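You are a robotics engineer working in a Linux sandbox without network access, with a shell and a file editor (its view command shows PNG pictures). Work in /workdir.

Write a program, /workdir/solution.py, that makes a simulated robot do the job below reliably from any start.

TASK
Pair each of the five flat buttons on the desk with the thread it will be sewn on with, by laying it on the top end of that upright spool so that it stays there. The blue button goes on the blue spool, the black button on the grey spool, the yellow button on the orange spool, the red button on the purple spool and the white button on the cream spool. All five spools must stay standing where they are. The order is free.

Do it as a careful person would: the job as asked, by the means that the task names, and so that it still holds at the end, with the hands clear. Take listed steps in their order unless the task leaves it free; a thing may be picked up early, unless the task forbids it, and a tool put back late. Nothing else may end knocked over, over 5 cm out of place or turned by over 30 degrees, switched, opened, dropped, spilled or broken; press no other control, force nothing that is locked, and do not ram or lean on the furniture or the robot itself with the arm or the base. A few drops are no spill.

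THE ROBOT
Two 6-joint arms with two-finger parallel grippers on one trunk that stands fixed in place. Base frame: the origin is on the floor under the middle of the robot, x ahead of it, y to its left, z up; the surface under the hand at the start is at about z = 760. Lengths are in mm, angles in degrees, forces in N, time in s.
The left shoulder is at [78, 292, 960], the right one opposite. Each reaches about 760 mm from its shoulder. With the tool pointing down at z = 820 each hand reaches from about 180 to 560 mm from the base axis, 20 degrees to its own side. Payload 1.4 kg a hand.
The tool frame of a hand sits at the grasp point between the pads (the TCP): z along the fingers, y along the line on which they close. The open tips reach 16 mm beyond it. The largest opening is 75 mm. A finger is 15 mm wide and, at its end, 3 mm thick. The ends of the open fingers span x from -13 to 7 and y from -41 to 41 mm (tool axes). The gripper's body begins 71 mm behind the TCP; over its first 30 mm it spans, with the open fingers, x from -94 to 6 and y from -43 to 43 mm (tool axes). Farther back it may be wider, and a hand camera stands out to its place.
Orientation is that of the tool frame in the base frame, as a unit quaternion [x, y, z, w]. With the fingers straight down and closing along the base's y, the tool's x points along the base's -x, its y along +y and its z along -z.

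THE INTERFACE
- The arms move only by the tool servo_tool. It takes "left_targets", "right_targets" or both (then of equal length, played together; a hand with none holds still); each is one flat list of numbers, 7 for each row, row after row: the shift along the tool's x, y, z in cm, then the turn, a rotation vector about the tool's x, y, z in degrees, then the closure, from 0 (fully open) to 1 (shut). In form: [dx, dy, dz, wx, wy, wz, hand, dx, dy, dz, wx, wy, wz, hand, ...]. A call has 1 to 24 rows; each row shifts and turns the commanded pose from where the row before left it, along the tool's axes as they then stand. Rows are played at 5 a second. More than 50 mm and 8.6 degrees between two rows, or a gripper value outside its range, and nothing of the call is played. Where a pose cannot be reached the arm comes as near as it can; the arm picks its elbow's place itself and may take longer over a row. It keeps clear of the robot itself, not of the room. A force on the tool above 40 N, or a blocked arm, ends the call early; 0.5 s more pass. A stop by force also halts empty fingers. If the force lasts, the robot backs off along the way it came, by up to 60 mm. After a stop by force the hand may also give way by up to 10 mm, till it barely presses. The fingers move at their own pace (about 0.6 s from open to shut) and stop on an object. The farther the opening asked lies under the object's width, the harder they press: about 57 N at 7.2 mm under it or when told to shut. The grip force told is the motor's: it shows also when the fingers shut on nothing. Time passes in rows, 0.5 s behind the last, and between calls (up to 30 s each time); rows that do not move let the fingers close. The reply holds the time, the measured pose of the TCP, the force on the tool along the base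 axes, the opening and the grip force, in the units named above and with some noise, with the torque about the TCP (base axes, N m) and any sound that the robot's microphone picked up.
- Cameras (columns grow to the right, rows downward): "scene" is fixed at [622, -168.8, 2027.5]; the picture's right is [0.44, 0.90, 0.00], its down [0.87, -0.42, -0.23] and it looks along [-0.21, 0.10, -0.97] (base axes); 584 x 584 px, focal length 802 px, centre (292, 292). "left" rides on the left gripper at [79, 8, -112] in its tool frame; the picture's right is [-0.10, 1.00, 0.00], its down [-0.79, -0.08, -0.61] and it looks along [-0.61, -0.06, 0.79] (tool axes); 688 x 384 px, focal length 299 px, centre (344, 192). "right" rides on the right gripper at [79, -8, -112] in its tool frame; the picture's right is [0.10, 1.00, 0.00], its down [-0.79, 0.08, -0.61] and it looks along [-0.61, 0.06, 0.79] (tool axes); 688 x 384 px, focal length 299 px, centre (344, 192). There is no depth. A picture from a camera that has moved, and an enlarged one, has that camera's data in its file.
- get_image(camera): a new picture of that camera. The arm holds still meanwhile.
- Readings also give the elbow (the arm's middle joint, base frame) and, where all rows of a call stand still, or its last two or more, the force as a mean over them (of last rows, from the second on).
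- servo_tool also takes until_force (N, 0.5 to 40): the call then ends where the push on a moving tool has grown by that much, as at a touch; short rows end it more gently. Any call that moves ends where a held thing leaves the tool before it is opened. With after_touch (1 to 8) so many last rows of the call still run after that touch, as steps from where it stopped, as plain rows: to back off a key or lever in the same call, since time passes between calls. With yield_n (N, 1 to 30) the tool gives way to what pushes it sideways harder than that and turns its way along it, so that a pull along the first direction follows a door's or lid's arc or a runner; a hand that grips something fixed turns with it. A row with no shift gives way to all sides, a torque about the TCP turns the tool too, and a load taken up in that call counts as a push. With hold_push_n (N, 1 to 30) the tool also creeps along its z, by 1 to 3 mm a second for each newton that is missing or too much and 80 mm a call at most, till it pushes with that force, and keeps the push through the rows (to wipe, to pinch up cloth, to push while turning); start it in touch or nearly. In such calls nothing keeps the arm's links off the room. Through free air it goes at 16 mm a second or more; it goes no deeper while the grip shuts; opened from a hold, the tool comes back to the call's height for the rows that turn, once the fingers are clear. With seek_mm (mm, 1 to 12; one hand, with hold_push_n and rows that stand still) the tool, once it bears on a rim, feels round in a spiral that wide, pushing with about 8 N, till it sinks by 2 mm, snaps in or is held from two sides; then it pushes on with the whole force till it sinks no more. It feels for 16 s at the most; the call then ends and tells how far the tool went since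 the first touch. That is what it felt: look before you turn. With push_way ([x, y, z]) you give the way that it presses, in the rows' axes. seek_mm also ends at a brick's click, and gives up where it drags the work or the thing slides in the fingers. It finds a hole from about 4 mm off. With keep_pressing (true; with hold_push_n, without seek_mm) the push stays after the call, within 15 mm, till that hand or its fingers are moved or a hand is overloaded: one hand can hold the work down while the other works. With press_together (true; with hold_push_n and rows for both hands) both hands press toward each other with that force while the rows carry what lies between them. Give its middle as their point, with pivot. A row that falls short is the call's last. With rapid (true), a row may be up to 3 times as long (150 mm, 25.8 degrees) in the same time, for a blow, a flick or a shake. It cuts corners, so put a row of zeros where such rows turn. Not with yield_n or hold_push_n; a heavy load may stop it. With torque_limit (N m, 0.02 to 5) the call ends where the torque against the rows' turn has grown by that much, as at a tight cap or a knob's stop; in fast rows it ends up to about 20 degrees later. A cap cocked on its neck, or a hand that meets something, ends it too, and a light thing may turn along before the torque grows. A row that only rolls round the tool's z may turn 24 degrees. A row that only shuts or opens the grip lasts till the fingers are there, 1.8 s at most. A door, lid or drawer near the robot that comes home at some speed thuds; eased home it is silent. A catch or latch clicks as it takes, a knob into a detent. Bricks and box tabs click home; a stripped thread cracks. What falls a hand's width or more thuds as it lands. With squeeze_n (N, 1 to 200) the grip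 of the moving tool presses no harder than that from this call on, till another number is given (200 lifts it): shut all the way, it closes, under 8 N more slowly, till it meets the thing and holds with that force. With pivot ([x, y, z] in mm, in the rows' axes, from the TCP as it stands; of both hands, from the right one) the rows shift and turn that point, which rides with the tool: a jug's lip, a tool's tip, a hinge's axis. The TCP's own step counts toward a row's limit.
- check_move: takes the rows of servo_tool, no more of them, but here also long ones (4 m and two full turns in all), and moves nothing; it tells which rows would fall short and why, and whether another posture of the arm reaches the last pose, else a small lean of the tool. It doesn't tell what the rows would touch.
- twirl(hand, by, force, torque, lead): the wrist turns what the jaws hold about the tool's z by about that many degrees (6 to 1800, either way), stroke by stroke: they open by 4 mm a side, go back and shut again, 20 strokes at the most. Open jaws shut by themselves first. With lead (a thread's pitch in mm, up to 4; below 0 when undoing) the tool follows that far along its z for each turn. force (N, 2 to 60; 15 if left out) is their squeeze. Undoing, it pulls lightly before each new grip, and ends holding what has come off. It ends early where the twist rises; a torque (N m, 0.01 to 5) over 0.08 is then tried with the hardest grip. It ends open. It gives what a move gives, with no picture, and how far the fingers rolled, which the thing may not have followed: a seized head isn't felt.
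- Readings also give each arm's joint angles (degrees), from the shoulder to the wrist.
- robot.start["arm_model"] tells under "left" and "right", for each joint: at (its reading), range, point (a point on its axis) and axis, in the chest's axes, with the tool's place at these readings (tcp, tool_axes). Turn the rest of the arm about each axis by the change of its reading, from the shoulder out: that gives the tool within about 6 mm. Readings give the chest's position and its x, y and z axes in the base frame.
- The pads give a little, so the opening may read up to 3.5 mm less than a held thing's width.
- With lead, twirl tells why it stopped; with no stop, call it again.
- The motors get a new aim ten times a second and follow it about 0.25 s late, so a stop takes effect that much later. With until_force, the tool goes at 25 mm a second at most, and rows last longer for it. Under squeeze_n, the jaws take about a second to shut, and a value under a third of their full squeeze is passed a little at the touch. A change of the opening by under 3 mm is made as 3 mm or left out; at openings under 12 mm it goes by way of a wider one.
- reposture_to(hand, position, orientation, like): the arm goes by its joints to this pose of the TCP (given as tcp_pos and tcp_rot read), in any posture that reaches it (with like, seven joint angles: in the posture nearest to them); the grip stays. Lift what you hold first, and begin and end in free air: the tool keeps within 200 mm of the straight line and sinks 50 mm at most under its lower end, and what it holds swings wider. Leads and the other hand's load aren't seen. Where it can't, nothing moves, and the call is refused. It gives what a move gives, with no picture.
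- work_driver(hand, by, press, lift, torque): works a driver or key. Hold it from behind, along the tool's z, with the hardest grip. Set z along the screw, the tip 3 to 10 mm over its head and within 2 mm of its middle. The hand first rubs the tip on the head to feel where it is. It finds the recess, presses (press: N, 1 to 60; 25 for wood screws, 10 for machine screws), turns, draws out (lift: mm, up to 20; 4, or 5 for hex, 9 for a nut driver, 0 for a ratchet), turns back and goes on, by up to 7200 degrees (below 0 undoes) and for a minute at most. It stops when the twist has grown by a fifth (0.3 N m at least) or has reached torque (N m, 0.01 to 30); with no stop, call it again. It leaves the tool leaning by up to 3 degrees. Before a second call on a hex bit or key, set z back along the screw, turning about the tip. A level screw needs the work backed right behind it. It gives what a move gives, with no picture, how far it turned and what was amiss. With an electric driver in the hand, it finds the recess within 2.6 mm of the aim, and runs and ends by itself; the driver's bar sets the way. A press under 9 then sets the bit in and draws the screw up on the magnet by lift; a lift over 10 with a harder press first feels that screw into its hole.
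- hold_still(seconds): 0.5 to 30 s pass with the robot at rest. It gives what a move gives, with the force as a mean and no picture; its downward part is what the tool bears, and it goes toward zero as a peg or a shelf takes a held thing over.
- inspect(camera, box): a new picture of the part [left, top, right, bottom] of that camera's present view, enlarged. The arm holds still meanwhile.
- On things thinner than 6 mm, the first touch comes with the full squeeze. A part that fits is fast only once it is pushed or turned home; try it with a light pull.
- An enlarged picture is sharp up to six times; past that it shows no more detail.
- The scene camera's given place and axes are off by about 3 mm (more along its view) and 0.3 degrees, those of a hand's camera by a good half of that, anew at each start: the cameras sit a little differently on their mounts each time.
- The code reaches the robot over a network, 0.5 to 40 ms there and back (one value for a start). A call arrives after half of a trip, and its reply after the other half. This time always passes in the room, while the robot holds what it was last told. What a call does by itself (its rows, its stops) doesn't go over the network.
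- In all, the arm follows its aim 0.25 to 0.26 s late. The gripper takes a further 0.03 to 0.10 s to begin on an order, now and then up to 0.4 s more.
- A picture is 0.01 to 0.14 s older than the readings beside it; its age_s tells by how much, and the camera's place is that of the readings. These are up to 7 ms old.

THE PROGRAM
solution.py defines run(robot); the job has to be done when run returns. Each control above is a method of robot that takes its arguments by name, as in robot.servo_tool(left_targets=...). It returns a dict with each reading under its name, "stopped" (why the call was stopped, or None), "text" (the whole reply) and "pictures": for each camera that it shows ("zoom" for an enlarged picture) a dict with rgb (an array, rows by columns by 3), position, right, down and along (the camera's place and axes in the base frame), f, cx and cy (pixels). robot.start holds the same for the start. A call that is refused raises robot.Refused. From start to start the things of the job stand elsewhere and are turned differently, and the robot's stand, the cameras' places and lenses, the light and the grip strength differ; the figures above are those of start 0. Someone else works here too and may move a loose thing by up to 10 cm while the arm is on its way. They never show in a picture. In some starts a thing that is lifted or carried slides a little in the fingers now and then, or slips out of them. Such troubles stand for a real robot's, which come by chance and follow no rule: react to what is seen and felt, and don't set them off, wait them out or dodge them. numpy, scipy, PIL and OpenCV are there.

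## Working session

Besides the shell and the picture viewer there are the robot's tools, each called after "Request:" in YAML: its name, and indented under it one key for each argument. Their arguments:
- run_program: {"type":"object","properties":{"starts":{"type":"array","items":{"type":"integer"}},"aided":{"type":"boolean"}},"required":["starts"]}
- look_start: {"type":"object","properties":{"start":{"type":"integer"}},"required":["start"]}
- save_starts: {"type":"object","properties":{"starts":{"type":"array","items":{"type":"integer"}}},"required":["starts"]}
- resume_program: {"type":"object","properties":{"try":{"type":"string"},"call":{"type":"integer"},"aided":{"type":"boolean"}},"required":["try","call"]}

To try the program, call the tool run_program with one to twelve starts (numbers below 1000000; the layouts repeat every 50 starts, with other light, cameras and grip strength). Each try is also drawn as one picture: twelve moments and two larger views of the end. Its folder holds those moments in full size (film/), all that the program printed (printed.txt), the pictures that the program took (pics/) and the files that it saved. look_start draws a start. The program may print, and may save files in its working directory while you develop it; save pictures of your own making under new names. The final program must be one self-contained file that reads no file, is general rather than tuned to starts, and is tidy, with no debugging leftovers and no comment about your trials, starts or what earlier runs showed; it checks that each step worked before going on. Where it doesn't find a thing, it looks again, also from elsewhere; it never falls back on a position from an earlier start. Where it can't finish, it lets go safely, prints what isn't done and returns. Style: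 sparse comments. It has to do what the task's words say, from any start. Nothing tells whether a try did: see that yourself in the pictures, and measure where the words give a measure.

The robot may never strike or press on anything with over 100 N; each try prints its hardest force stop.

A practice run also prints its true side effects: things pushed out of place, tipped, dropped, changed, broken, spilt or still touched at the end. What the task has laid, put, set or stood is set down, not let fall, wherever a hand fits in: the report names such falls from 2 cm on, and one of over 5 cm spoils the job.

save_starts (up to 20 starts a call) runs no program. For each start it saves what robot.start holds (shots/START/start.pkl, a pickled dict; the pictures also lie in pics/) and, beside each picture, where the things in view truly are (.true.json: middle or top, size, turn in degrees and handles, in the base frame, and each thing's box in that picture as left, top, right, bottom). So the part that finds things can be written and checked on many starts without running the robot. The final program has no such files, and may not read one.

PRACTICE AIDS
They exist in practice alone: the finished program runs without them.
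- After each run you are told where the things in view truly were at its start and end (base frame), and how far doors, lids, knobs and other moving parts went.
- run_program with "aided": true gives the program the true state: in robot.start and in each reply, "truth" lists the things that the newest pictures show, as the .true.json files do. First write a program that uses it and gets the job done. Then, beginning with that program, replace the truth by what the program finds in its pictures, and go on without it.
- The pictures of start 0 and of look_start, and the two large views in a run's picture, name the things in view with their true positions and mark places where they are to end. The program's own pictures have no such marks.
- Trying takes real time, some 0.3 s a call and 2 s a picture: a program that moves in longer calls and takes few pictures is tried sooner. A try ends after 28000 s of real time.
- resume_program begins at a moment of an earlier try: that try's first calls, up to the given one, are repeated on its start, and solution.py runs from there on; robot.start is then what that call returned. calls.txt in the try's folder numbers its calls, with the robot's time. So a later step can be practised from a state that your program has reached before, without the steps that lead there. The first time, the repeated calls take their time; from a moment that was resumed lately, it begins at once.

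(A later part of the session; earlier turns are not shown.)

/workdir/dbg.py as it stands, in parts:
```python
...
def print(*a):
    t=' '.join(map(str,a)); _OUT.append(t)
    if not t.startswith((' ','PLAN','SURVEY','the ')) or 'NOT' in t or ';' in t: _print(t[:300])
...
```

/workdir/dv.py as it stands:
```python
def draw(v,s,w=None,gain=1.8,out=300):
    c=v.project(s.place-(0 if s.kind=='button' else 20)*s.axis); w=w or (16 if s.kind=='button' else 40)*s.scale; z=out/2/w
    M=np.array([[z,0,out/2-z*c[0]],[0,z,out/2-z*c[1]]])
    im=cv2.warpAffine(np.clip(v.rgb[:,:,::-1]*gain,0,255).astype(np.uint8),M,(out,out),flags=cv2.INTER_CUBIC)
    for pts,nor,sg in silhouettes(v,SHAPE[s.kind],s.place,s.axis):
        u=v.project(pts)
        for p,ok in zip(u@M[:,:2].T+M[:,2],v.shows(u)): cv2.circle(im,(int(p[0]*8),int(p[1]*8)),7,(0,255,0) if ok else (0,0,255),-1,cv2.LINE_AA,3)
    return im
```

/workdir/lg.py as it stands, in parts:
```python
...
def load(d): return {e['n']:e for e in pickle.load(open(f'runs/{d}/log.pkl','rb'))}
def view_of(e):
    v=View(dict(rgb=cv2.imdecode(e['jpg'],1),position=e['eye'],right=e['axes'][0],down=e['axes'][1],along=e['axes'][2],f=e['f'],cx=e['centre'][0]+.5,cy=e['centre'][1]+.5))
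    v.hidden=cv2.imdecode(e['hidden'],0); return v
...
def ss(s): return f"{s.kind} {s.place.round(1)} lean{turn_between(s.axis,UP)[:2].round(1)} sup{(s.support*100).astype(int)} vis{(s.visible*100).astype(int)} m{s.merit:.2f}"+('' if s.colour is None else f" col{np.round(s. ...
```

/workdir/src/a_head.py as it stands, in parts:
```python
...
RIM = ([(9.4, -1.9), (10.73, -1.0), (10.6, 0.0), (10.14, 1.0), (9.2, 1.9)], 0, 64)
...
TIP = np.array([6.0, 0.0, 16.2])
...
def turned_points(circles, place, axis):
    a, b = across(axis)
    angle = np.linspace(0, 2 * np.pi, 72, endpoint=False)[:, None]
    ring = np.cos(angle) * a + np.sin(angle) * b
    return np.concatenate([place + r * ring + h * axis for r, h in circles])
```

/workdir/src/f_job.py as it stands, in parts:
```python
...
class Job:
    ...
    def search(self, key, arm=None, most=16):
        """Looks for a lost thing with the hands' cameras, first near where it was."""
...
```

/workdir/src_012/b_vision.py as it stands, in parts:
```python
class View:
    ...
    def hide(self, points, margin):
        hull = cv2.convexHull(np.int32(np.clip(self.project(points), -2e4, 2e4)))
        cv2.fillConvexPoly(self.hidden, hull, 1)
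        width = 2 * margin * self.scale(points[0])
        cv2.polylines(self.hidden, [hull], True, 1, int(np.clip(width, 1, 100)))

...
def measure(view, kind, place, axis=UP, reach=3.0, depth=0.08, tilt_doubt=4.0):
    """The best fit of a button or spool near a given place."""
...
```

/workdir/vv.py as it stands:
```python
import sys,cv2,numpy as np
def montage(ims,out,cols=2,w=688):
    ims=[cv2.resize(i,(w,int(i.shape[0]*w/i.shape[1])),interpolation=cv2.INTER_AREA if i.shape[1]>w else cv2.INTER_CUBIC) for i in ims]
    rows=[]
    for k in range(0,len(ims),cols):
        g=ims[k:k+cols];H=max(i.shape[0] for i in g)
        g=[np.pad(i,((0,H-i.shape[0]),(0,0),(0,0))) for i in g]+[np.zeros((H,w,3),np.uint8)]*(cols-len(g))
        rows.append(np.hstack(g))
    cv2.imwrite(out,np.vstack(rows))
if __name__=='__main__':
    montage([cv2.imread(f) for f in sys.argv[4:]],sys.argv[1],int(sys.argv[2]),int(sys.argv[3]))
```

View /workdir/v/a.png

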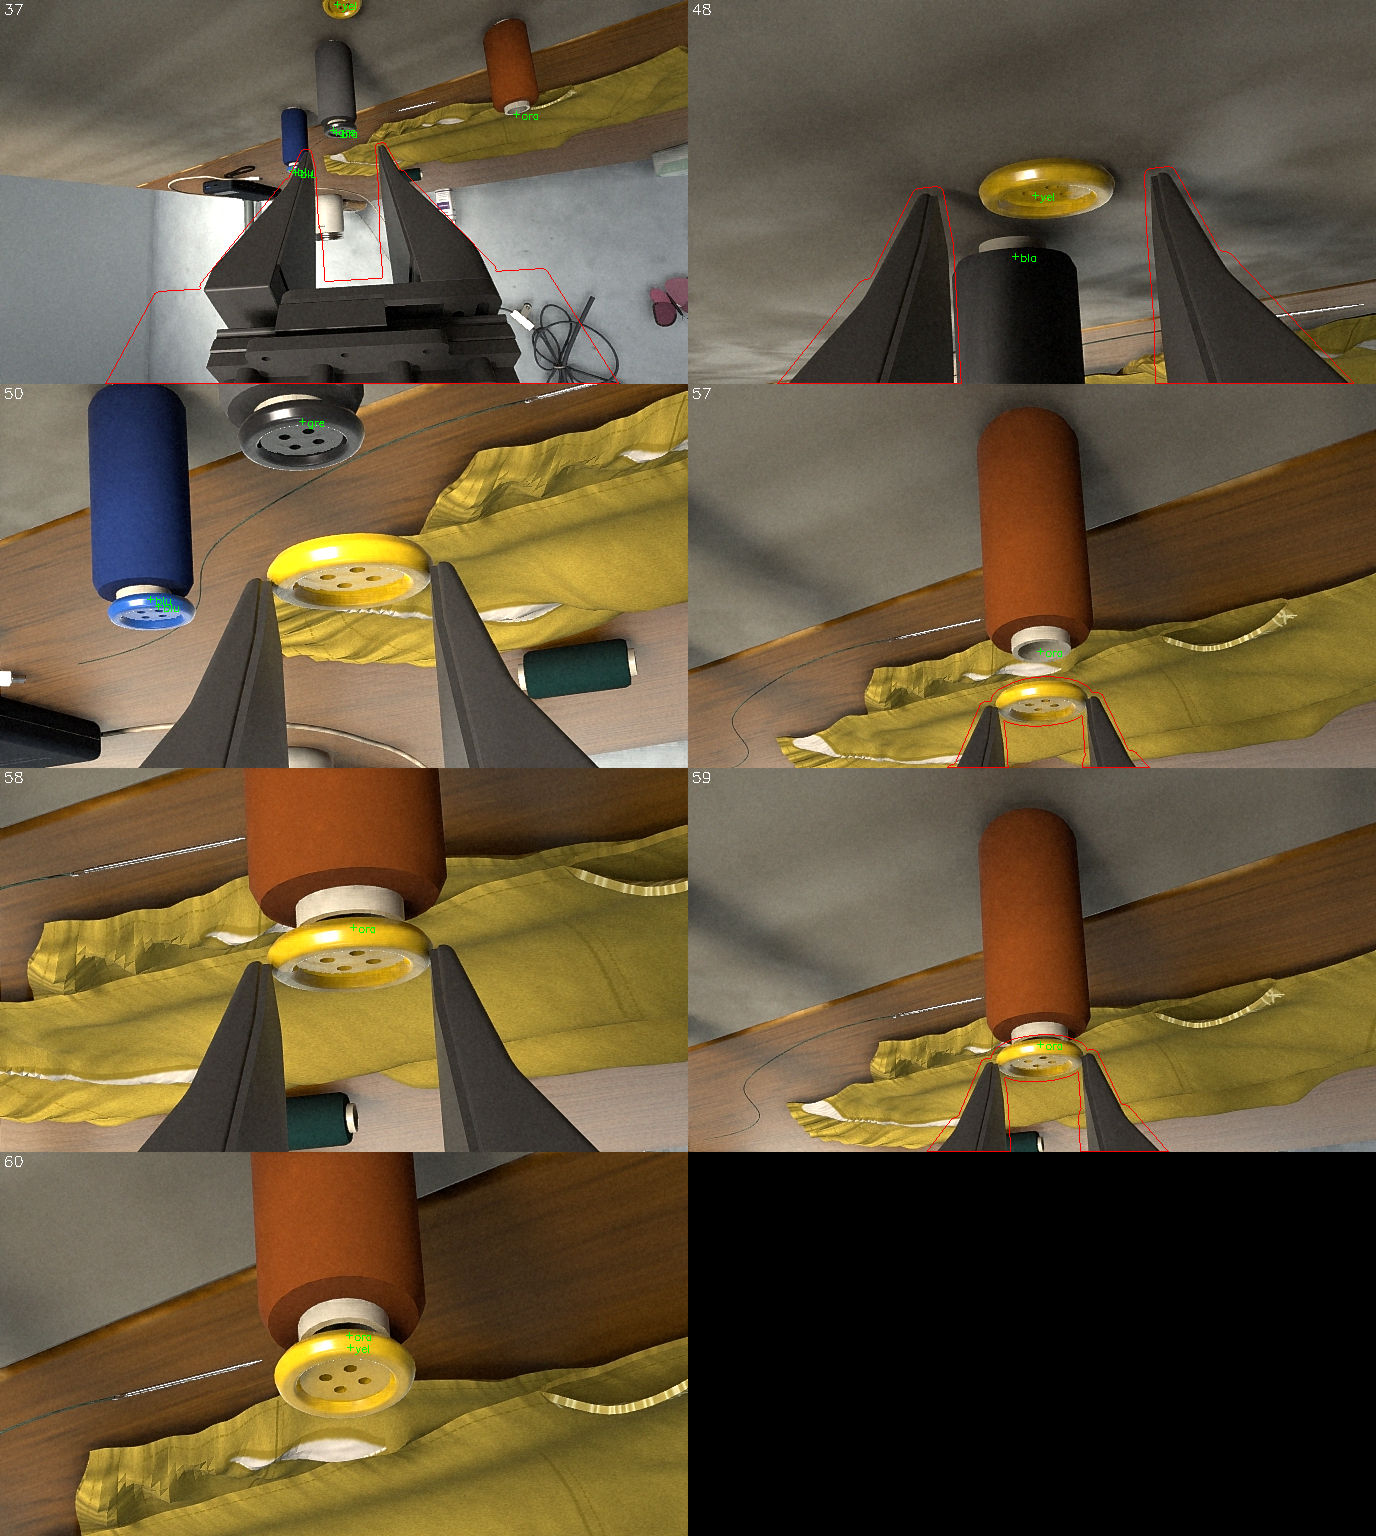

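```bash
cd /workdir && python - <<'E'
from lg import *
L=load('013_start27')
ims=[]
for n in (55,57,58,59):
    e=L[n]; v=view_of(e); R=e['rot']; cam=(e['eye']-e['tcp'])@R
    hp=e['tcp']+R@e['held'][0]; ha=R@e['held'][1]
    if n==58:
        v0=view_of(e)
        v.hide(turned_points(RIM[0],hp,ha),0.8)
    s=measure(v,'spool',e['places']['spool','orange'],reach=2.5,depth=0.03)
    print(n,ss(s),'range',np.linalg.norm(s.place-v.eye),'sd',np.sqrt(np.diag(s.spread)),'tip',np.linalg.norm(TIP-cam),v.f)
    if n>55: ims.append(draw(v,s,w=36*s.scale,out=700,gain=1.3))
    if n==58:
        b=measure(v0,'button',hp,ha,3,0.05,8); print(ss(b),np.linalg.norm(b.place-v.eye)); ims.append(draw(v0,b,out=700,gain=1.3))
montage(ims,'v/b.png',2,700)
E
```

```text
55 spool [521.3 -67.9 816.4] lean[ 0.3 -0. ] sup[100  83  93  87] vis[100 100  77 100] m0.50 range 159.78271833871403 sd [0.37 0.18 0.23 0.19 0.32] tip 148.65672691479574 634.7
57 spool [521.4 -67.3 817.5] lean[0.  0.1] sup[87 50 92 84] vis[100 100 100 100] m0.54 range 151.11822145842052 sd [0.3  0.15 0.16 0.14 0.21] tip 148.65672691479574 638.4
58 spool [520.6 -67.4 818.1] lean[-0.3 -0.3] sup[100   0 100  95] vis[50  0 27 65] m0.24 range 146.77841164841314 sd [0.58 0.29 0.25 0.44 0.59] tip 148.65672691479574 1152.1
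button [523.9 -69.2 820.6] lean[0.2 0.3] sup[82] vis[100] m0.54 149.47630299083374
59 spool [520.7 -67.2 818. ] lean[-0.1  0.1] sup[100   0 100  90] vis[50  0 88 65] m0.39 range 146.71663850073026 sd [0.41 0.2  0.2  0.18 0.28] tip 148.6567269147959 604.8
```

View /workdir/v/b.png

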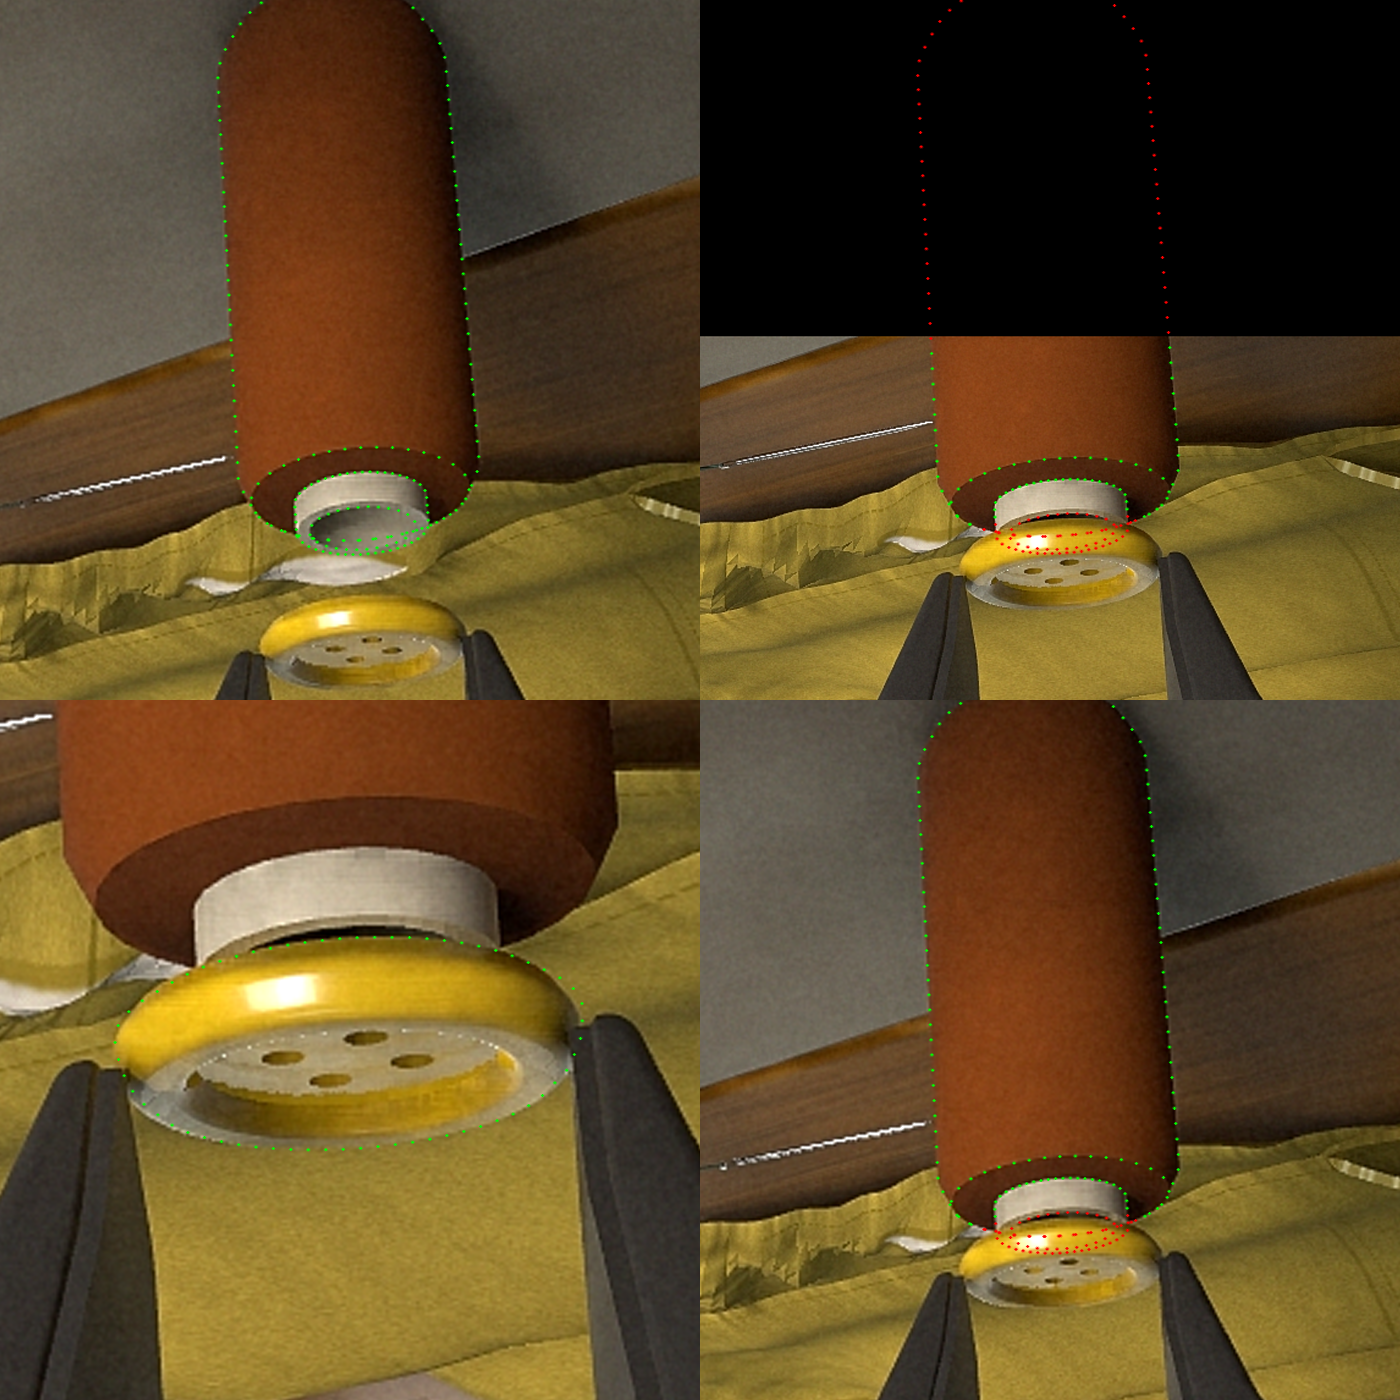

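```bash
cd /workdir && python - <<'E'
import pickle,numpy as np,re
np.set_printoptions(precision=2,suppress=True)
R=pickle.load(open('rows.pkl','rb'))
def nums(s): return np.array(re.findall(r'-?\d+\.?\d*',s),float)
out=[]
for r in R:
    lines=open(f"runs/{r['d']}/log.txt").read().split('\n')
    i=[k for k,l in enumerate(lines) if f"#{r['pre_n']} ok" in l][0]
    st=[]
    k=i-1
    while 'step to' in lines[k]:
        m=re.search(r'step to \[(.*?)\] miss\[(.*?)\].*F\[(.*?)\]',lines[k]); st.insert(0,(nums(m[1]),nums(m[2]),nums(m[3]))); k-=1
    z=np.array([a[2]+b[2] for a,b,c in st]); depth=761.9-st[-2][0][2]
    tz=float([l for l in lines[i:i+4] if 'tip z' in l][0].split()[-1])
    hz=(r['hw']+(r['true']-r['est'])@r['ray']*r['ray'])[2]
    out.append((r['tilt'],hz,z[-1]-z[-2],z[-2]-z[-3],depth,tz,np.linalg.norm(st[-2][1][:2]),np.linalg.norm(st[-1][1][:2]),st[-2][2][2]))
o=np.array(out)
print('tilt hz rise lastdrop depth tipz lat_before lat_after Fz'); print(o.mean(0)); print(o.std(0)); print(np.corrcoef(o.T)[1])
print(o[np.argsort(o[:,1])][:10]); print(o[np.argsort(o[:,1])][-6:])
for d in (2.5,5,7.5,10):
    q=o[np.abs(o[:,4]-d)<.3]
    if len(q): print(d,len(q),q.mean(0),q[:,1].std())
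E
```

```text
tilt hz rise lastdrop depth tipz lat_before lat_after Fz
[18.15  1.06  0.24 -0.42  2.81  0.48  0.89  0.94  4.72]
[8.32 0.38 0.34 0.65 1.43 0.72 0.57 0.58 1.6 ]
[-0.2   1.    0.11  0.03  0.09  0.06  0.13  0.12  0.21]
[[42.   -0.41  0.3  -0.1   2.5   0.6   0.22  1.33  0.7 ]
 [12.   -0.14 -0.5  -1.5   0.    0.7   0.51  0.32  1.1 ]
 [12.    0.21  0.1  -0.6   2.5  -0.3   0.14  0.22  2.7 ]
 [12.    0.34  0.3  -0.4   2.5   0.2   1.49  0.5   3.1 ]
 [18.    0.35 -0.1   0.2   2.5   0.5   0.5   0.67  2.6 ]
 [24.    0.43  0.2  -0.1   2.5   0.3   1.49  1.66  4.1 ]
 [42.    0.48  0.8  -0.1   5.    1.4   1.41  1.3   6.3 ]
 [12.    0.49  0.3  -0.1   2.5  -0.1   0.    1.13  3.  ]
 [24.    0.56  0.2  -0.2   2.5  -0.2   0.6   0.54  5.  ]
 [12.    0.56  0.5  -0.3   2.5   0.2   0.73  0.61  4.8 ]]
[[24.    1.67  0.4  -0.2   5.   -0.4   0.32  0.32  5.6 ]
 [12.    1.7   0.6  -0.1   2.5   0.5   0.5   0.73  4.4 ]
 [18.    1.77  1.    0.3   5.    1.6   0.36  0.28  5.8 ]
 [12.    1.77  0.1  -0.7   2.5  -0.8   0.92  1.63  2.9 ]
 [18.    1.79  0.7  -0.9   2.5  -0.1   2.08  2.1   6.  ]
 [18.    1.93  0.8  -0.2   5.    1.2   0.5   0.5   7.1 ]]
2.5 79 [17.77  1.06  0.25 -0.29  2.5   0.37  0.89  0.97  4.48] 0.3808097408331834
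5 28 [18.43  1.11  0.46 -0.12  5.    0.85  0.9   0.95  6.2 ] 0.37457875241621946
```

```bash
cd /workdir && python - <<'E'
import pickle,numpy as np,re,glob
def nums(s): return np.array(re.findall(r'-?\d+\.?\d*',s),float)
for f in sorted(glob.glob('runs/01[1-3]_start*/log.txt')):
    prev=None
    for l in open(f):
        if 'gap 0' in l: prev=None
        m=re.search(r'#(\d+) HELD \[(.*?)\] axis\[(.*?)\]',l)
        if m:
            h,a=nums(m[2]),nums(m[3])
            if prev is not None and (np.linalg.norm(h-prev[0])>1.0 or np.linalg.norm(a-prev[1])>3): print(f[5:-8],prev,l.strip()[:150])
            prev=h,a
E
grep -B22 -A12 "coming in again" runs/013_start9/log.txt | grep -v "dshift" | cut -c1-180; grep -c LOOKFAIL runs/013*/log.txt
```

```text
011_start16 (array([ 6.7,  0.1, 13.4]), array([-39.5,  -0.5, -41.5])) #85 HELD [ 7.8  0.2 12.5] axis[-38.9  -0.5 -42.1] fit[ 8.1  0.2 12. ] [-37.8  -0.3] open 20.8 sup0.88 m0.64
012_start29 (array([ 2.2, -0. , 15.6]), array([-10.3,  -0.3, -56.4])) #36 HELD [ 2.8 -0.1 14.8] axis[ -9.9  -0.2 -56.4] fit[ 3.1 -0.1 14.4] [-9.1  0.2] open 20.4 sup0.89 m0.49
012_start3 (array([ 2.1, -0.1, 15.5]), array([-22.4,  -0.1, -52.7])) #51 HELD [ 2.5 -0.  14.5] axis[-21.6  -0.8 -53.1] fit[-0.7  0.3 19.8] [-19.8  -1.9] open 20.5 sup0.78 m0.52
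012_start6 (array([ 2.3, -0.1, 15.2]), array([-11.7,  -0.1, -56.1])) #50 HELD [ 1.5  0.1 16.8] axis[-11.9  -0.2 -56.1] fit[ 1.5  0.1 16.8] [-11.7  -0.5] open 20.5 sup0.94 m0.55
013_start27 (array([ 4.9,  0.1, 15.2]), array([-17.7,  -0.2, -54.5])) #27 HELD [ 5.7 -0.1 13.7] axis[-16.9  -0.1 -54.7] fit[ 5.  -0.  14.8] [-15.9   0.3] open 20.6 sup0.97 m0.65
013_start27 (array([ 3.3, -0.2, 14.9]), array([-11.5,   0.7, -56.1])) #89 HELD [ 3.8 -0.  14. ] axis[-11.2   0.5 -56.2] fit[ 3.2 -0.1 14.9] [-11.1   0.2] open 20.4 sup0.91 m0.71
  gap 0 -> 20.5 force 22.1 
   #66 HELD [ 3.8  0.1 15. ] axis[-17.5  -0.1 -54.6] fit[ 3.2  0.  15.9] [-17.1  -0.5] open 20.5 sup0.91 m0.51
  step to [384.9  58.9 861.9] miss[-0.5  1.2 -1.9] rot[ 0.2  0.3 -0.2] F[-0.2, 0.1, -2.0]
   #67 HELD [ 4.1  0.1 14.8] axis[-17.6   0.  -54.5] fit[ 3.2 -0.  16.3] [-17.6   0.4] open 20.4 sup0.95 m0.66
  travel left to [496.6  69.1 861.9] miss[-0.6 -1.5  7.1] t=170.5
    seen ----- button [ 625.1 -134.7  749.4] lean[0.7 0.4] sup[70] vis[100] m0.37 col[-6 12 74]
    seen ----- button [503.5 -72.7 785.5] lean[-0.   0.2] sup[83] vis[56] m0.22 col[-122   49   25]
   #68 ok  purple spool [488.1  71.3 808.5] lean[-0.5 -1.8] sup[ 93  83 100  65] vis[100 100  92 100] m0.51 col[-30  33 -76] mv[-0.4 -0. ]
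   #68 ok  yellow button [ 524.8 -112.8  806.4] lean[ 0.5 -0.9] sup[100] vis[100] m0.73 col[ 64  17 129] mv[-0.1  0.2]
   #69 HELD [ 4.2  0.1 14.5] axis[-17.7   0.1 -54.5] fit[ 3.7  0.1 15.3] [-18.6   0.1] open 20.4 sup0.86 m0.56
  step to [496.2  69.1 842. ] miss[ 0.9 -0.2  1.9] rot[ 0.  -0.3  0.1] F[-0.1, 0.6, 0.6]
   #70 OUT purple spool [505.5  64.3 826.8] lean[ 0.1 -0.9] sup[100 100  75  66] vis[54 41 82 65] m0.31 col[-89  36 -89] mv[0. 0.]
   #70 LOOKFAIL ('spool', 'purple') spool [505.5  64.3 826.8] lean[ 0.1 -0.9] sup[100 100  75  66] vis[54 41 82 65] m0.31 col[-89  36 -89]
    seen ----- button [ 551.9 -127.1  765.6] lean[-0.2 -1. ] sup[65] vis[100] m0.33 col[-106   63   57]
   #71 OUT purple spool [506.5  63.9 825.7] lean[0.7 0.5] sup[ 96  60 100  60] vis[52 41 82 62] m0.33 col[-87  34 -85] mv[0. 0.]
   #71 OUT black button [552.6 267.  745.9] lean[ 0.7 -0.5] sup[97] vis[56] m0.33 col[-36  -2  -4] mv[0. 0.]
   #72 OUT purple spool [505.1  64.5 827.3] lean[0.9 0.7] sup[100 100 100  70] vis[54 41 82 62] m0.37 col[-91  35 -90] mv[0. 0.]
   #72 LOOKFAIL ('spool', 'purple') spool [505.1  64.5 827.3] lean[0.9 0.7] sup[100 100 100  70] vis[54 41 82 62] m0.37 col[-91  35 -90]
the purple spool is not where it was; coming in again
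  step to [495.7  69.1 861.9] miss[-2.7  1.  -6.2] rot[ 0.4  0.9 -0.1] F[-3.2, 1.7, -2.3]
  travel left to [410.   95.  869.9] miss[ 2.7  1.  -5.1] t=177.9
   #73 ok  cream spool [485.  203.1 832. ] lean[0.9 0.1] sup[89 83 97 81] vis[100 100 100 100] m0.40 col[-9  1  7] mv[-0.1 -0. ]
   #73 ok  purple spool [505.3  64.7 832.2] lean[0.4 0.4] sup[87 70 97 67] vis[100 100  69  87] m0.42 col[-25  29 -60] mv[ 0.9 -0.4]
  travel left to [497.1  68.8 861.9] miss[-2.3 -3.6  5.4] t=180.4
    seen ----- button [530.4 -98.7 770.8] lean[ 0.6 -1. ] sup[74] vis[54] m0.22 col[-120   47   27]
   #74 ok  purple spool [500.9  68.2 812.8] lean[-0. -1.] sup[ 85  95 100  56] vis[100 100 100 100] m0.54 col[-38  29 -70] mv[0.1 0.1]
   #74 ok  yellow button [ 536.6 -113.8  817.2] lean[1.  0.3] sup[96] vis[100] m0.74 col[ 62  16 122] mv[ 0.1 -0. ]
   #75 HELD [ 4.1  0.  14.6] axis[-17.6   0.2 -54.5] fit[ 3.  -0.1 16.3] [-17.4   0.3] open 20.4 sup0.91 m0.57
  step to [497.2  68.8 842. ] miss[-0.6 -1.4  1.5] rot[-0.1 -0.3 -0.3] F[-4.0, 1.8, 1.0]
runs/013_start10/log.txt:1
runs/013_start11/log.txt:1
runs/013_start12/log.txt:2
runs/013_start14/log.txt:0
runs/013_start15/log.txt:5
runs/013_start17/log.txt:3
runs/013_start2/log.txt:0
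runs/013_start27/log.txt:2
runs/013_start5/log.txt:1
runs/013_start7/log.txt:4
runs/013_start8/log.txt:1
runs/013_start9/log.txt:3
```

```bash
cd /workdir && grep -E "#(6[3-9]|7[0-9]) (dshift|ok)" runs/013_start9/log.txt | cut -c1-170; python lg.py 013_start9 68 71 73 74
```

```text
   #63 ok  red button [386.6  59.1 762.4] lean[-0.5  0.4] sup[98] vis[100] m0.52 col[ -6  92 -14] mv[ 0.1 -0.1]
   #63 dshift[ 0.1  0.1 -0.2] dtw[-0.  0. -0.] shift[-11.6 -10.4   3.6] sd[0.9 0.9 0.8 0.5 0.7 0.7]
   #64 ok  red button [386.6  58.7 762.3] lean[-0.5  0.4] sup[100] vis[100] m0.55 col[  1 101 -14] mv[ 0.1 -0.2]
   #64 dshift[ 0.3  0.4 -0.1] dtw[-0.  0. -0.] shift[-11.4 -10.    3.4] sd[0.9 0.9 0.8 0.6 0.7 0.7]
   #65 ok  red button [386.2  58.3 761.7] lean[0.5 0.5] sup[95] vis[100] m0.52 col[ -8  86 -14] mv[-0.2  0.1]
   #65 dshift[0.7 0.7 0.1] dtw[0.1 0.1 0. ] shift[-10.6  -9.3   3.5] sd[1.  1.  0.8 0.6 0.7 0.8]
   #68 ok  purple spool [488.1  71.3 808.5] lean[-0.5 -1.8] sup[ 93  83 100  65] vis[100 100  92 100] m0.51 col[-30  33 -76] mv[-0.4 -0. ]
   #68 ok  yellow button [ 524.8 -112.8  806.4] lean[ 0.5 -0.9] sup[100] vis[100] m0.73 col[ 64  17 129] mv[-0.1  0.2]
   #68 dshift[ 6.6 -1.4  9.1] dtw[-0.6 -1.5  0.3] shift[ -4.1 -10.7  12.6] sd[1.5 1.2 1.2 0.3 0.6 0.4]
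   #70 dshift[0. 0. 0.] dtw[0. 0. 0.] shift[ -4.1 -10.7  12.6] sd[2.  2.4 1.5 0.5 0.7 0.6]
   #71 dshift[0. 0. 0.] dtw[0. 0. 0.] shift[ -4.1 -10.7  12.6] sd[2.  2.4 1.5 0.5 0.7 0.6]
   #72 dshift[0. 0. 0.] dtw[0. 0. 0.] shift[ -4.1 -10.7  12.6] sd[2.  2.4 1.5 0.5 0.7 0.6]
   #73 ok  cream spool [485.  203.1 832. ] lean[0.9 0.1] sup[89 83 97 81] vis[100 100 100 100] m0.40 col[-9  1  7] mv[-0.1 -0. ]
   #73 ok  purple spool [505.3  64.7 832.2] lean[0.4 0.4] sup[87 70 97 67] vis[100 100  69  87] m0.42 col[-25  29 -60] mv[ 0.9 -0.4]
   #73 dshift[ -5.6   3.4 -12.8] dtw[ 0.5  1.3 -0.1] shift[-9.7 -7.3 -0.2] sd[1.6 1.5 1.1 0.4 0.6 0.6]
   #74 ok  purple spool [500.9  68.2 812.8] lean[-0. -1.] sup[ 85  95 100  56] vis[100 100 100 100] m0.54 col[-38  29 -70] mv[0.1 0.1]
   #74 ok  yellow button [ 536.6 -113.8  817.2] lean[1.  0.3] sup[96] vis[100] m0.74 col[ 62  16 122] mv[ 0.1 -0. ]
   #74 dshift[-1.9 -0.4  2.8] dtw[ 0.3 -0.  -0.2] shift[-11.6  -7.7   2.6] sd[1.5 1.2 1.1 0.3 0.6 0.5]
   #76 ok  purple spool [497.5  68.3 816.6] lean[-0.  -0.6] sup[100 100 100  65] vis[100 100 100 100] m0.57 col[-47  33 -78] mv[-0.2  0. ]
   #76 dshift[-0.3  0.3  0.8] dtw[ 0.1 -0.3  0. ] shift[-11.9  -7.4   3.5] sd[1.1 1.  0.7 0.3 0.4 0.5]
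   #78 ok  purple spool [496.6  68.5 816.6] lean[-0.1 -0.6] sup[100 100 100  80] vis[52 41 83 65] m0.39 col[-71  34 -80] mv[-0.5  0.1]
   #78 dshift[0.4 0.3 0.6] dtw[-0.  -0.2 -0. ] shift[-11.5  -7.2   4.1] sd[1.  0.9 0.7 0.3 0.3 0.6]
```

View /workdir/v/a.png

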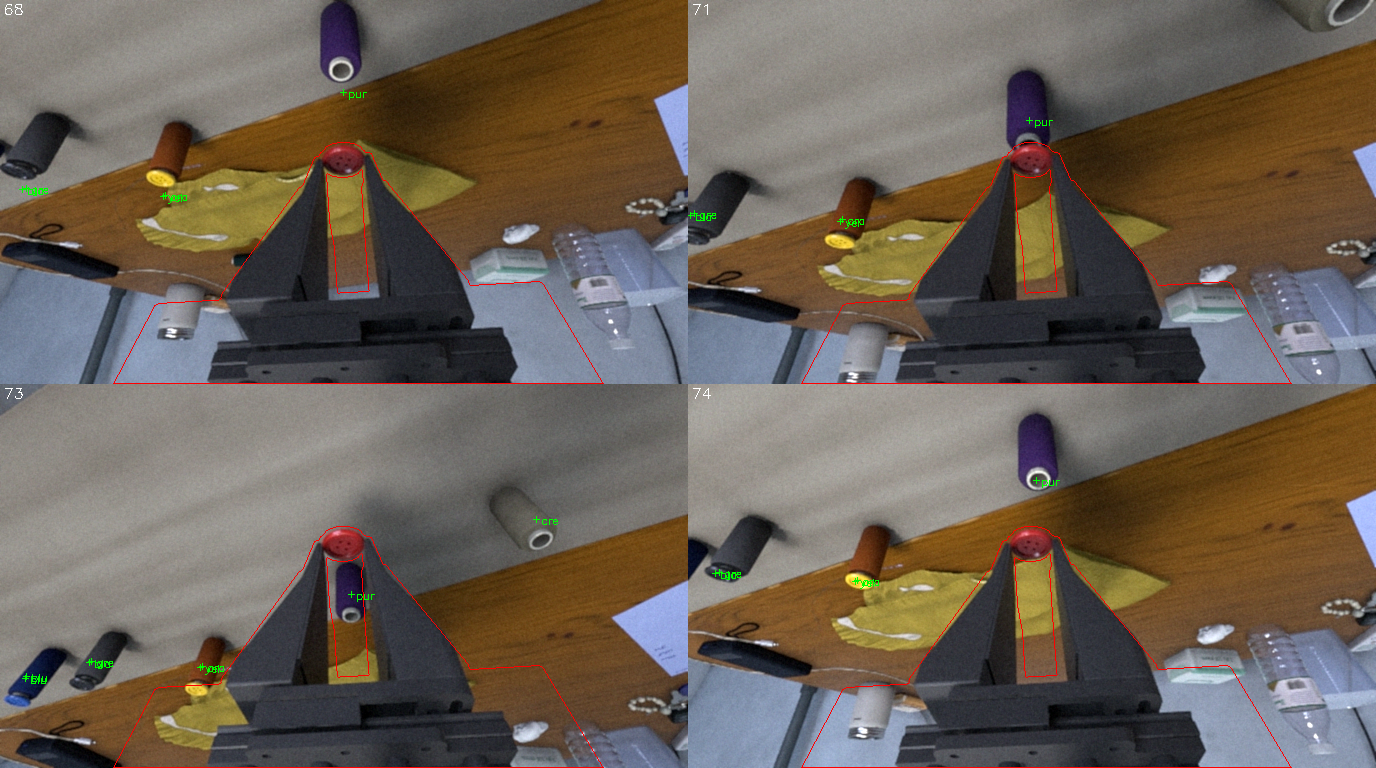

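```bash
cd /workdir && python - <<'E'
import pickle,numpy as np,re,glob
np.set_printoptions(precision=1,suppress=True,linewidth=200)
def nums(s): return np.array(re.findall(r'-?\d+\.?\d*',s),float)
from collections import defaultdict
S=defaultdict(list)
for f in sorted(glob.glob('runs/01[1-3]_start*/log.txt')):
    moves=[];held=False;prevd=None
    for l in open(f):
        if 'gap 0' in l: held=True
        if 'gap 40' in l: held=False
        if l.startswith('PLAN'): pl=l.split()[1:5]
        if 'SURVEY' in l: moves=['park']
        m=re.search(r'(step|travel \w+) to \[(.*?)\]',l)
        if m: moves.append((m[1][:4],nums(m[2])[2]))
        m=re.search(r'#(\d+) dshift\[(.*?)\] dtw\[(.*?)\]',l)
        if m and moves:
            d=nums(m[2])
            if not d.any(): continue
            if moves[0]!='park':
                k=(held,moves[-1][0],int(round(moves[-1][1]/10)*10))
                S[k].append((np.linalg.norm(d),d,nums(m[3]),f[5:-8],m[1],pl))
            moves=[]
for k in sorted(S):
    v=sorted(S[k],key=lambda x:-x[0]); D=np.array([x[1] for x in v])
    print(k,len(v),'mean',D.mean(0),'sd',D.std(0))
    for x in v[:4]:
        if x[0]>5: print('      ',*x[1:])
E
```

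```text
(False, 'step', 750) 1 mean [-0.5 -0.4  0.7] sd [0. 0. 0.]
(False, 'step', 760) 139 mean [ 0. -0.  0.] sd [0.3 0.6 0.3]
(False, 'step', 770) 202 mean [ 0.1  0.1 -0.1] sd [0.4 0.6 0.3]
(False, 'step', 800) 131 mean [ 0.3  0.  -0.1] sd [0.4 0.6 0.4]
(False, 'step', 830) 137 mean [ 0.2 -0.  -0.7] sd [0.5 0.7 0.9]
       [ 3.1  2.9 -5.3] [-1.5 -0.1 -0.8] 013_start12 78 ['white', 'left', '12', '-1']
       [ 2.  -0.6 -4.9] [-0.  -0.3  0. ] 013_start9 84 ['white', 'left', '12', '-12']
(False, 'step', 840) 130 mean [-0.4 -0.2 -0.5] sd [1.5 1.6 2.4]
       [ -0.8   0.4 -11.9] [-0.2 -1.6 -0.6] 013_start11 72 ['white', 'left', '18', '-2']
       [ 2.3 -1.2 -7.7] [2.  0.2 0.4] 011_start16 79 ['white', 'left', '42', '28']
       [-3.  -1.3 -7.3] [-1.8  0.4  0.3] 013_start15 44 ['yellow', 'right', '30', '-15']
       [ 0.5 -3.1 -6. ] [0.3 0.5 0.6] 012_start23 3 ['blue', 'right', '18', '14']
(False, 'step', 860) 120 mean [-0.2  0.  -1.1] sd [0.8 0.8 0.6]
(False, 'trav', 870) 11 mean [-0.3  0.2  0.3] sd [0.8 0.8 0.6]
(True, 'step', 820) 130 mean [-0.   0.1 -0.1] sd [0.3 0.7 0.2]
(True, 'step', 830) 195 mean [ 0.1  0.  -0. ] sd [0.3 0.6 0.2]
(True, 'step', 840) 154 mean [ 0.  0. -0.] sd [0.4 0.5 0.5]
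(True, 'trav', 860) 120 mean [-0.4 -0.4  0.2] sd [1.3 2.2 1.5]
       [ 6.6 -1.4  9.1] [-0.6 -1.5  0.3] 013_start9 68 ['red', 'left', '18', '-22']
       [-1.1 -5.5 -8.1] [-1.3  1.5  0.4] 012_start23 87 ['black', 'right', '12', '10']
       [-0.3  5.8 -1.4] [ 0.2  0.4 -0.2] 011_start16 31 ['black', 'right', '18', '19']
       [-0.2 -5.2  0.7] [-0.5 -0.   0.1] 012_start6 13 ['blue', 'right', '12', '-5']
(True, 'trav', 870) 4 mean [-1.8  1.2 -2.9] sd [2.4 1.5 5.7]
       [ -5.6   3.4 -12.8] [ 0.5  1.3 -0.1] 013_start9 73 ['red', 'left', '18', '-22']
```

```bash
cd /workdir && python - <<'E'
from lg import *
import json
def cmp(d,a,b):
    L=load(d); va,vb=view_of(L[a]),view_of(L[b])
    z=vb.f/va.f
    M=np.array([[z,0,vb.centre[0]-z*va.centre[0]],[0,z,vb.centre[1]-z*va.centre[1]]])
    ia=cv2.warpAffine(va.rgb[:,:,::-1],M,(688,384),flags=cv2.INTER_CUBIC)
    print(np.degrees(np.arccos(va.axes[2]@vb.axes[2])))
    return [np.clip(ia*1.4,0,255).astype(np.uint8),np.clip(vb.rgb[:,:,::-1]*1.4,0,255).astype(np.uint8)]
montage(cmp('013_start9',68,69)+cmp('013_start9',74,75),'v/a.png',2,688)
E
grep -n "" runs/013_start9/calls.txt | sed -n 170,192p | cut -c1-150; ls runs/013_start9/pics | sed -n 200,215p; grep -E "#(70|71|72|73) (dshift|ok)" runs/013_start11/log.txt | cut -c1-170
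```

```text
1.3917536747397063
0.08683235148663604
170:170 160.5 s servo_tool
171:171 160.5 s inspect
172:172 161.3 s servo_tool
173:173 161.3 s inspect
174:174 162.5 s servo_tool
175:175 163.2 s servo_tool
176:176 163.9 s servo_tool
177:177 164.7 s servo_tool
178:178 164.7 s inspect
179:179 166.5 s servo_tool
180:180 166.5 s inspect
181:181 169.0 s servo_tool
182:182 169.0 s inspect
183:183 170.5 s servo_tool
184:184 170.5 s get_image
185:185 172.2 s inspect
186:186 173.9 s servo_tool
187:187 173.9 s inspect
188:188 174.2 s get_image
189:189 175.3 s inspect
190:190 176.8 s servo_tool
191:191 177.9 s servo_tool
192:192 177.9 s get_image
219_left.png
221_left.json
221_left.png
222_zoom.json
222_zoom.png
224_zoom.json
224_zoom.png
225_zoom.json
225_zoom.png
228_zoom.json
228_zoom.png
232_zoom.json
232_zoom.png
233_zoom.json
233_zoom.png
236_zoom.json
   #70 ok  red button [399.1 136.2 821.9] lean[ 0.2 -0.2] sup[96] vis[100] m0.72 col[ 31 147  -3] mv[ 0.3 -0.2]
   #70 dshift[-0.3  0.5 -0.9] dtw[ 0.1  0.1 -0. ] shift[ 0.2 11.9 -4.3] sd[1.  1.  1.  0.4 0.4 0.6]
   #71 ok  cream spool [434.  254.6 796.9] lean[-0.   3.9] sup[81 54 87 71] vis[100 100 100 100] m0.44 col[15  0  6] mv[ 0.5 -0.4]
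   #71 ok  white button [348.2 289.3 758.7] lean[ 1.  -1.9] sup[100] vis[100] m0.69 col[62 -4 -7] mv[-0.5  0.5]
   #71 dshift[-2.1 -8.4 14.3] dtw[-0.1  1.9  0.9] shift[-1.9  3.6 10. ] sd[2.7 3.1 4.6 0.9 1.3 0.9]
   #72 ok  red button [405.4 132.3 826.9] lean[-2.5 -0.2] sup[87] vis[100] m0.58 col[ 20 102  -8] mv[ 0.2 -0.1]
   #72 ok  white button [344.9 282.  776.3] lean[-0.4 -1.2] sup[96] vis[100] m0.69 col[63 -4 -8] mv[-0.1  0.2]
   #72 dshift[ -0.8   0.4 -11.9] dtw[-0.2 -1.6 -0.6] shift[-2.7  3.9 -1.9] sd[1.7 1.4 2.4 0.7 1.3 0.7]
   #73 ok  white button [345.  281.5 766.7] lean[-0.8 -1.2] sup[100] vis[100] m0.71 col[67 -4 -8] mv[ 0.  -0.1]
   #73 dshift[ 0.9  1.3 -2.8] dtw[-0.7 -0.5 -0.3] shift[-1.7  5.2 -4.7] sd[1.4 1.2 1.6 0.6 1.1 0.6]
```

View /workdir/v/a.png

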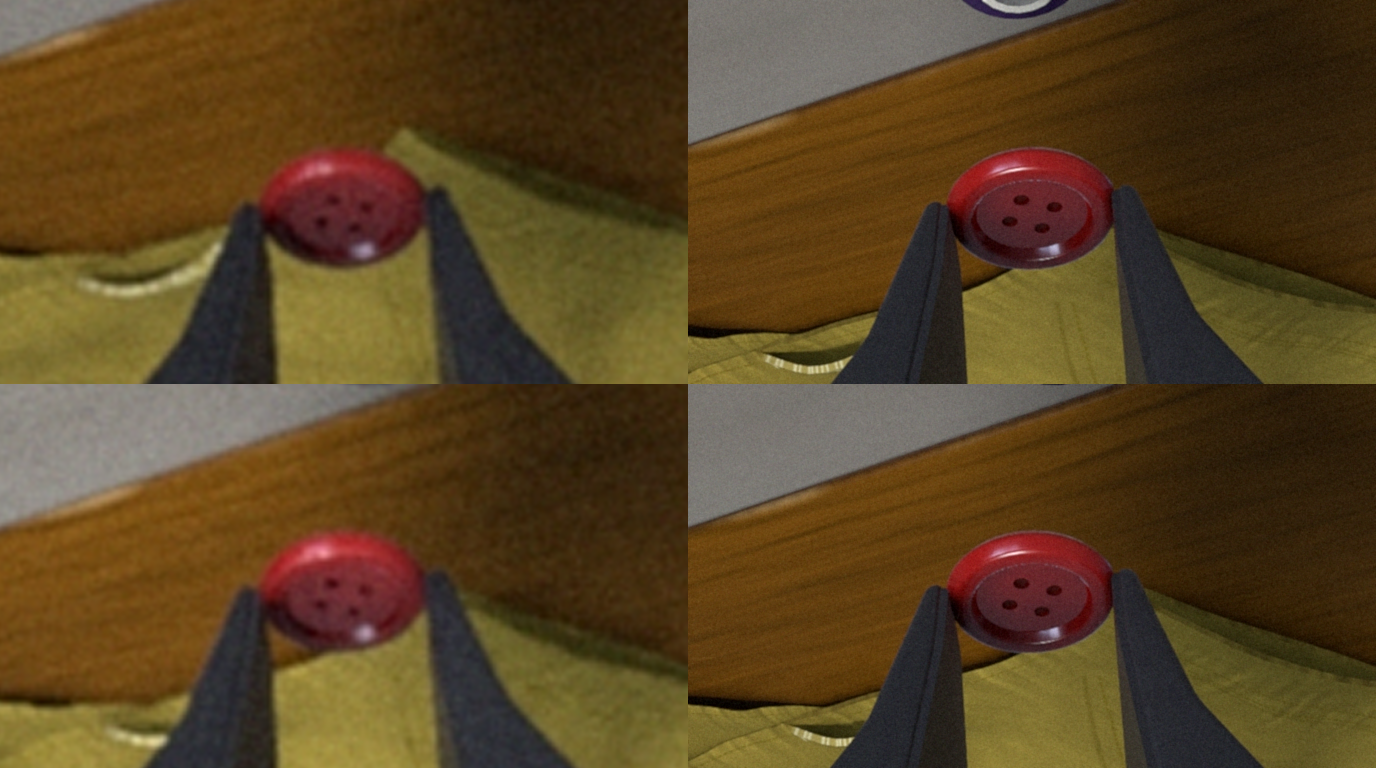

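```bash
cd /workdir && python - <<'E'
import json,glob,numpy as np,re
np.set_printoptions(precision=2,suppress=True)
print(open('runs/013_start9/pics/184_left.json').read()[:900])
rows=[]
for d in sorted(glob.glob('runs/013_start*')):
    calls=[l.split() for l in open(d+'/calls.txt') if re.match(r'\d+ ',l)]
    J={}
    for f in glob.glob(d+'/pics/*.json'):
        n,k=f.split('/')[-1][:-5].split('_')[:2]
        J[int(n),k]=json.load(open(f))
    for i in range(1,len(calls)-1):
        a,b=calls[i],calls[i+1]
        if calls[i-1][3]=='servo_tool' and a[3] in('get_image','inspect') and b[3] in('get_image','inspect'):
            ja=[J[k] for k in J if k[0]==int(a[0])]; jb=[J[k] for k in J if k[0]==int(b[0])]
            if ja and jb and ja[0]['position'][2]<1500:
                rows.append((np.linalg.norm(np.subtract(ja[0]['position'],jb[0]['position'])),a[3],float(calls[i-1][1])-float(calls[i-2][1]),float(b[1])-float(a[1]),ja[0].get('age_s'),d[5:],a[0],np.subtract(jb[0]['position'],ja[0]['position'])))
rows.sort(key=lambda r:-r[0])
print(len(rows))
for r in rows[:14]: print(r)
for k in('get_image','inspect'): print(k,np.percentile([r[0] for r in rows if r[1]==k],[50,75,90,99,100]))
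E
```

```text
Traceback (most recent call last):
  File "<stdin>", line 3, in <module>
FileNotFoundError: [Errno 2] No such file or directory: 'runs/013_start9/pics/184_left.json'
```

```bash
cd /workdir && head -12 runs/013_start9/calls.txt; ls runs/013_start9/pics | head -40 | tr '\n' ' '; ls runs/013_start9/pics | wc -l; cat runs/013_start9/pics/221_left.json; python - <<'E'
from lg import *
L=load('013_start9')
for n in (67,68,69,70,74,75): print(n,L[n]['eye'],L[n]['tcp'])
E
```

```text
1 3.6 s servo_tool
2 6.1 s servo_tool
3 6.1 s inspect
4 7.2 s inspect
5 8.4 s inspect
6 9.7 s inspect
7 10.9 s inspect
8 11.6 s inspect
9 14.9 s servo_tool
10 14.9 s inspect
11 15.2 s get_image
12 17.5 s servo_tool
000_left.json 000_left.png 000_right.json 000_right.png 000_scene.json 000_scene.png 004_zoom.json 004_zoom.png 005_zoom.json 005_zoom.png 006_zoom.json 006_zoom.png 007_zoom.json 007_zoom.png 008_zoom.json 008_zoom.png 009_zoom.json 009_zoom.png 012_zoom.json 012_zoom.png 013_right.json 013_right.png 017_right.json 017_right.png 019_zoom.json 019_zoom.png 022_zoom.json 022_zoom.png 024_zoom.json 024_zoom.png 029_zoom.json 029_zoom.png 032_zoom.json 032_zoom.png 034_zoom.json 034_zoom.png 036_right.json 036_right.png 037_zoom.json 037_zoom.png 280
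{"position": [406.0, 109.4, 972.3], "right": [0.4153, 0.9063, 0.0794], "down": [0.5398, -0.3157, 0.7804], "along": [0.7322, -0.2812, -0.6202], "f": 298.9, "cx": 344.0, "cy": 192.0, "age_s": 0.022}67 [283.79 108.77 958.33] [384.86  59.47 877.03]
68 [388.61 107.73 964.18] [495.17  67.54 884.9 ]
69 [392.63 107.08 967.88] [501.14  66.77 891.35]
70 [390.31 108.97 941.21] [496.37  68.92 861.2 ]
74 [388.43 106.2  962.38] [494.26  65.21 882.53]
75 [386.55 105.89 965.34] [492.26  64.92 885.33]
```

```bash
cd /workdir && python - <<'E'
import json,glob,numpy as np,re
np.set_printoptions(precision=2,suppress=True)
rows=[]
for d in sorted(glob.glob('runs/01[1-3]_start*')):
    calls=[l.split() for l in open(d+'/calls.txt') if re.match(r'\d+ ',l)]
    J={}
    for f in glob.glob(d+'/pics/*.json'):
        n,k=f.split('/')[-1][:-5].split('_')[:2]
        J[int(n)-1]=json.load(open(f))
    for i in range(2,len(calls)-1):
        a,b=calls[i],calls[i+1]
        if calls[i-1][3]=='servo_tool' and a[3] in('get_image','inspect') and b[3] in('get_image','inspect'):
            ja=J.get(int(a[0]));jb=J.get(int(b[0]))
            if ja and jb and ja['position'][2]<1500:
                rows.append((np.linalg.norm(np.subtract(ja['position'],jb['position'])).round(2),a[3],round(float(calls[i-1][1])-float(calls[i-2][1]),1),round(float(b[1])-float(a[1]),1),ja.get('age_s'),d[5:],a[0],np.subtract(jb['position'],ja['position'])))
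rows.sort(key=lambda r:-r[0])
print(len(rows))
for r in rows[:14]: print(*r)
print([r for r in rows if r[5]=='013_start9' and r[6]=='184'])
for k in('get_image','inspect'): print(k,np.percentile([r[0] for r in rows if r[1]==k],[50,75,90,99,100]))
E
```

```text
28
0.47 inspect 3.9 0.9 0.03 012_start23 130 [0.3 0.3 0.2]
0.41 inspect 3.3 1.1 0.035 012_start27 336 [0.2 0.3 0.2]
0.41 inspect 3.9 0.4 0.038 013_start7 131 [ 0.3  0.2 -0.2]
0.3 inspect 0.7 0.2 0.025 012_start13 122 [ 0.2  0.2 -0.1]
0.22 inspect 3.0 0.7 0.019 012_start6 108 [ 0.1 -0.2  0. ]
0.22 inspect 2.8 0.9 0.038 013_start12 53 [ 0.  -0.2  0.1]
0.17 inspect 0.8 0.2 0.044 011_start1 322 [-0.1 -0.1 -0.1]
0.17 inspect 2.9 0.2 0.052 012_start3 55 [-0.1 -0.1 -0.1]
0.17 get_image 1.1 1.6 0.046 012_start6 190 [-0.1 -0.1 -0.1]
0.14 get_image 1.9 1.0 0.037 011_start1 183 [ 0.   0.1 -0.1]
0.14 get_image 1.4 1.8 0.029 011_start1 290 [ 0.  -0.1 -0.1]
0.14 inspect 0.8 0.1 0.027 012_start29 98 [ 0.   0.1 -0.1]
0.1 inspect 3.7 0.8 0.021 012_start19 125 [ 0.   0.  -0.1]
0.1 inspect 2.9 0.5 0.023 012_start20 104 [ 0.   0.  -0.1]
[]
get_image [0.14 0.14 0.16 0.17 0.17]
inspect [0.1  0.2  0.39 0.46 0.47]
```

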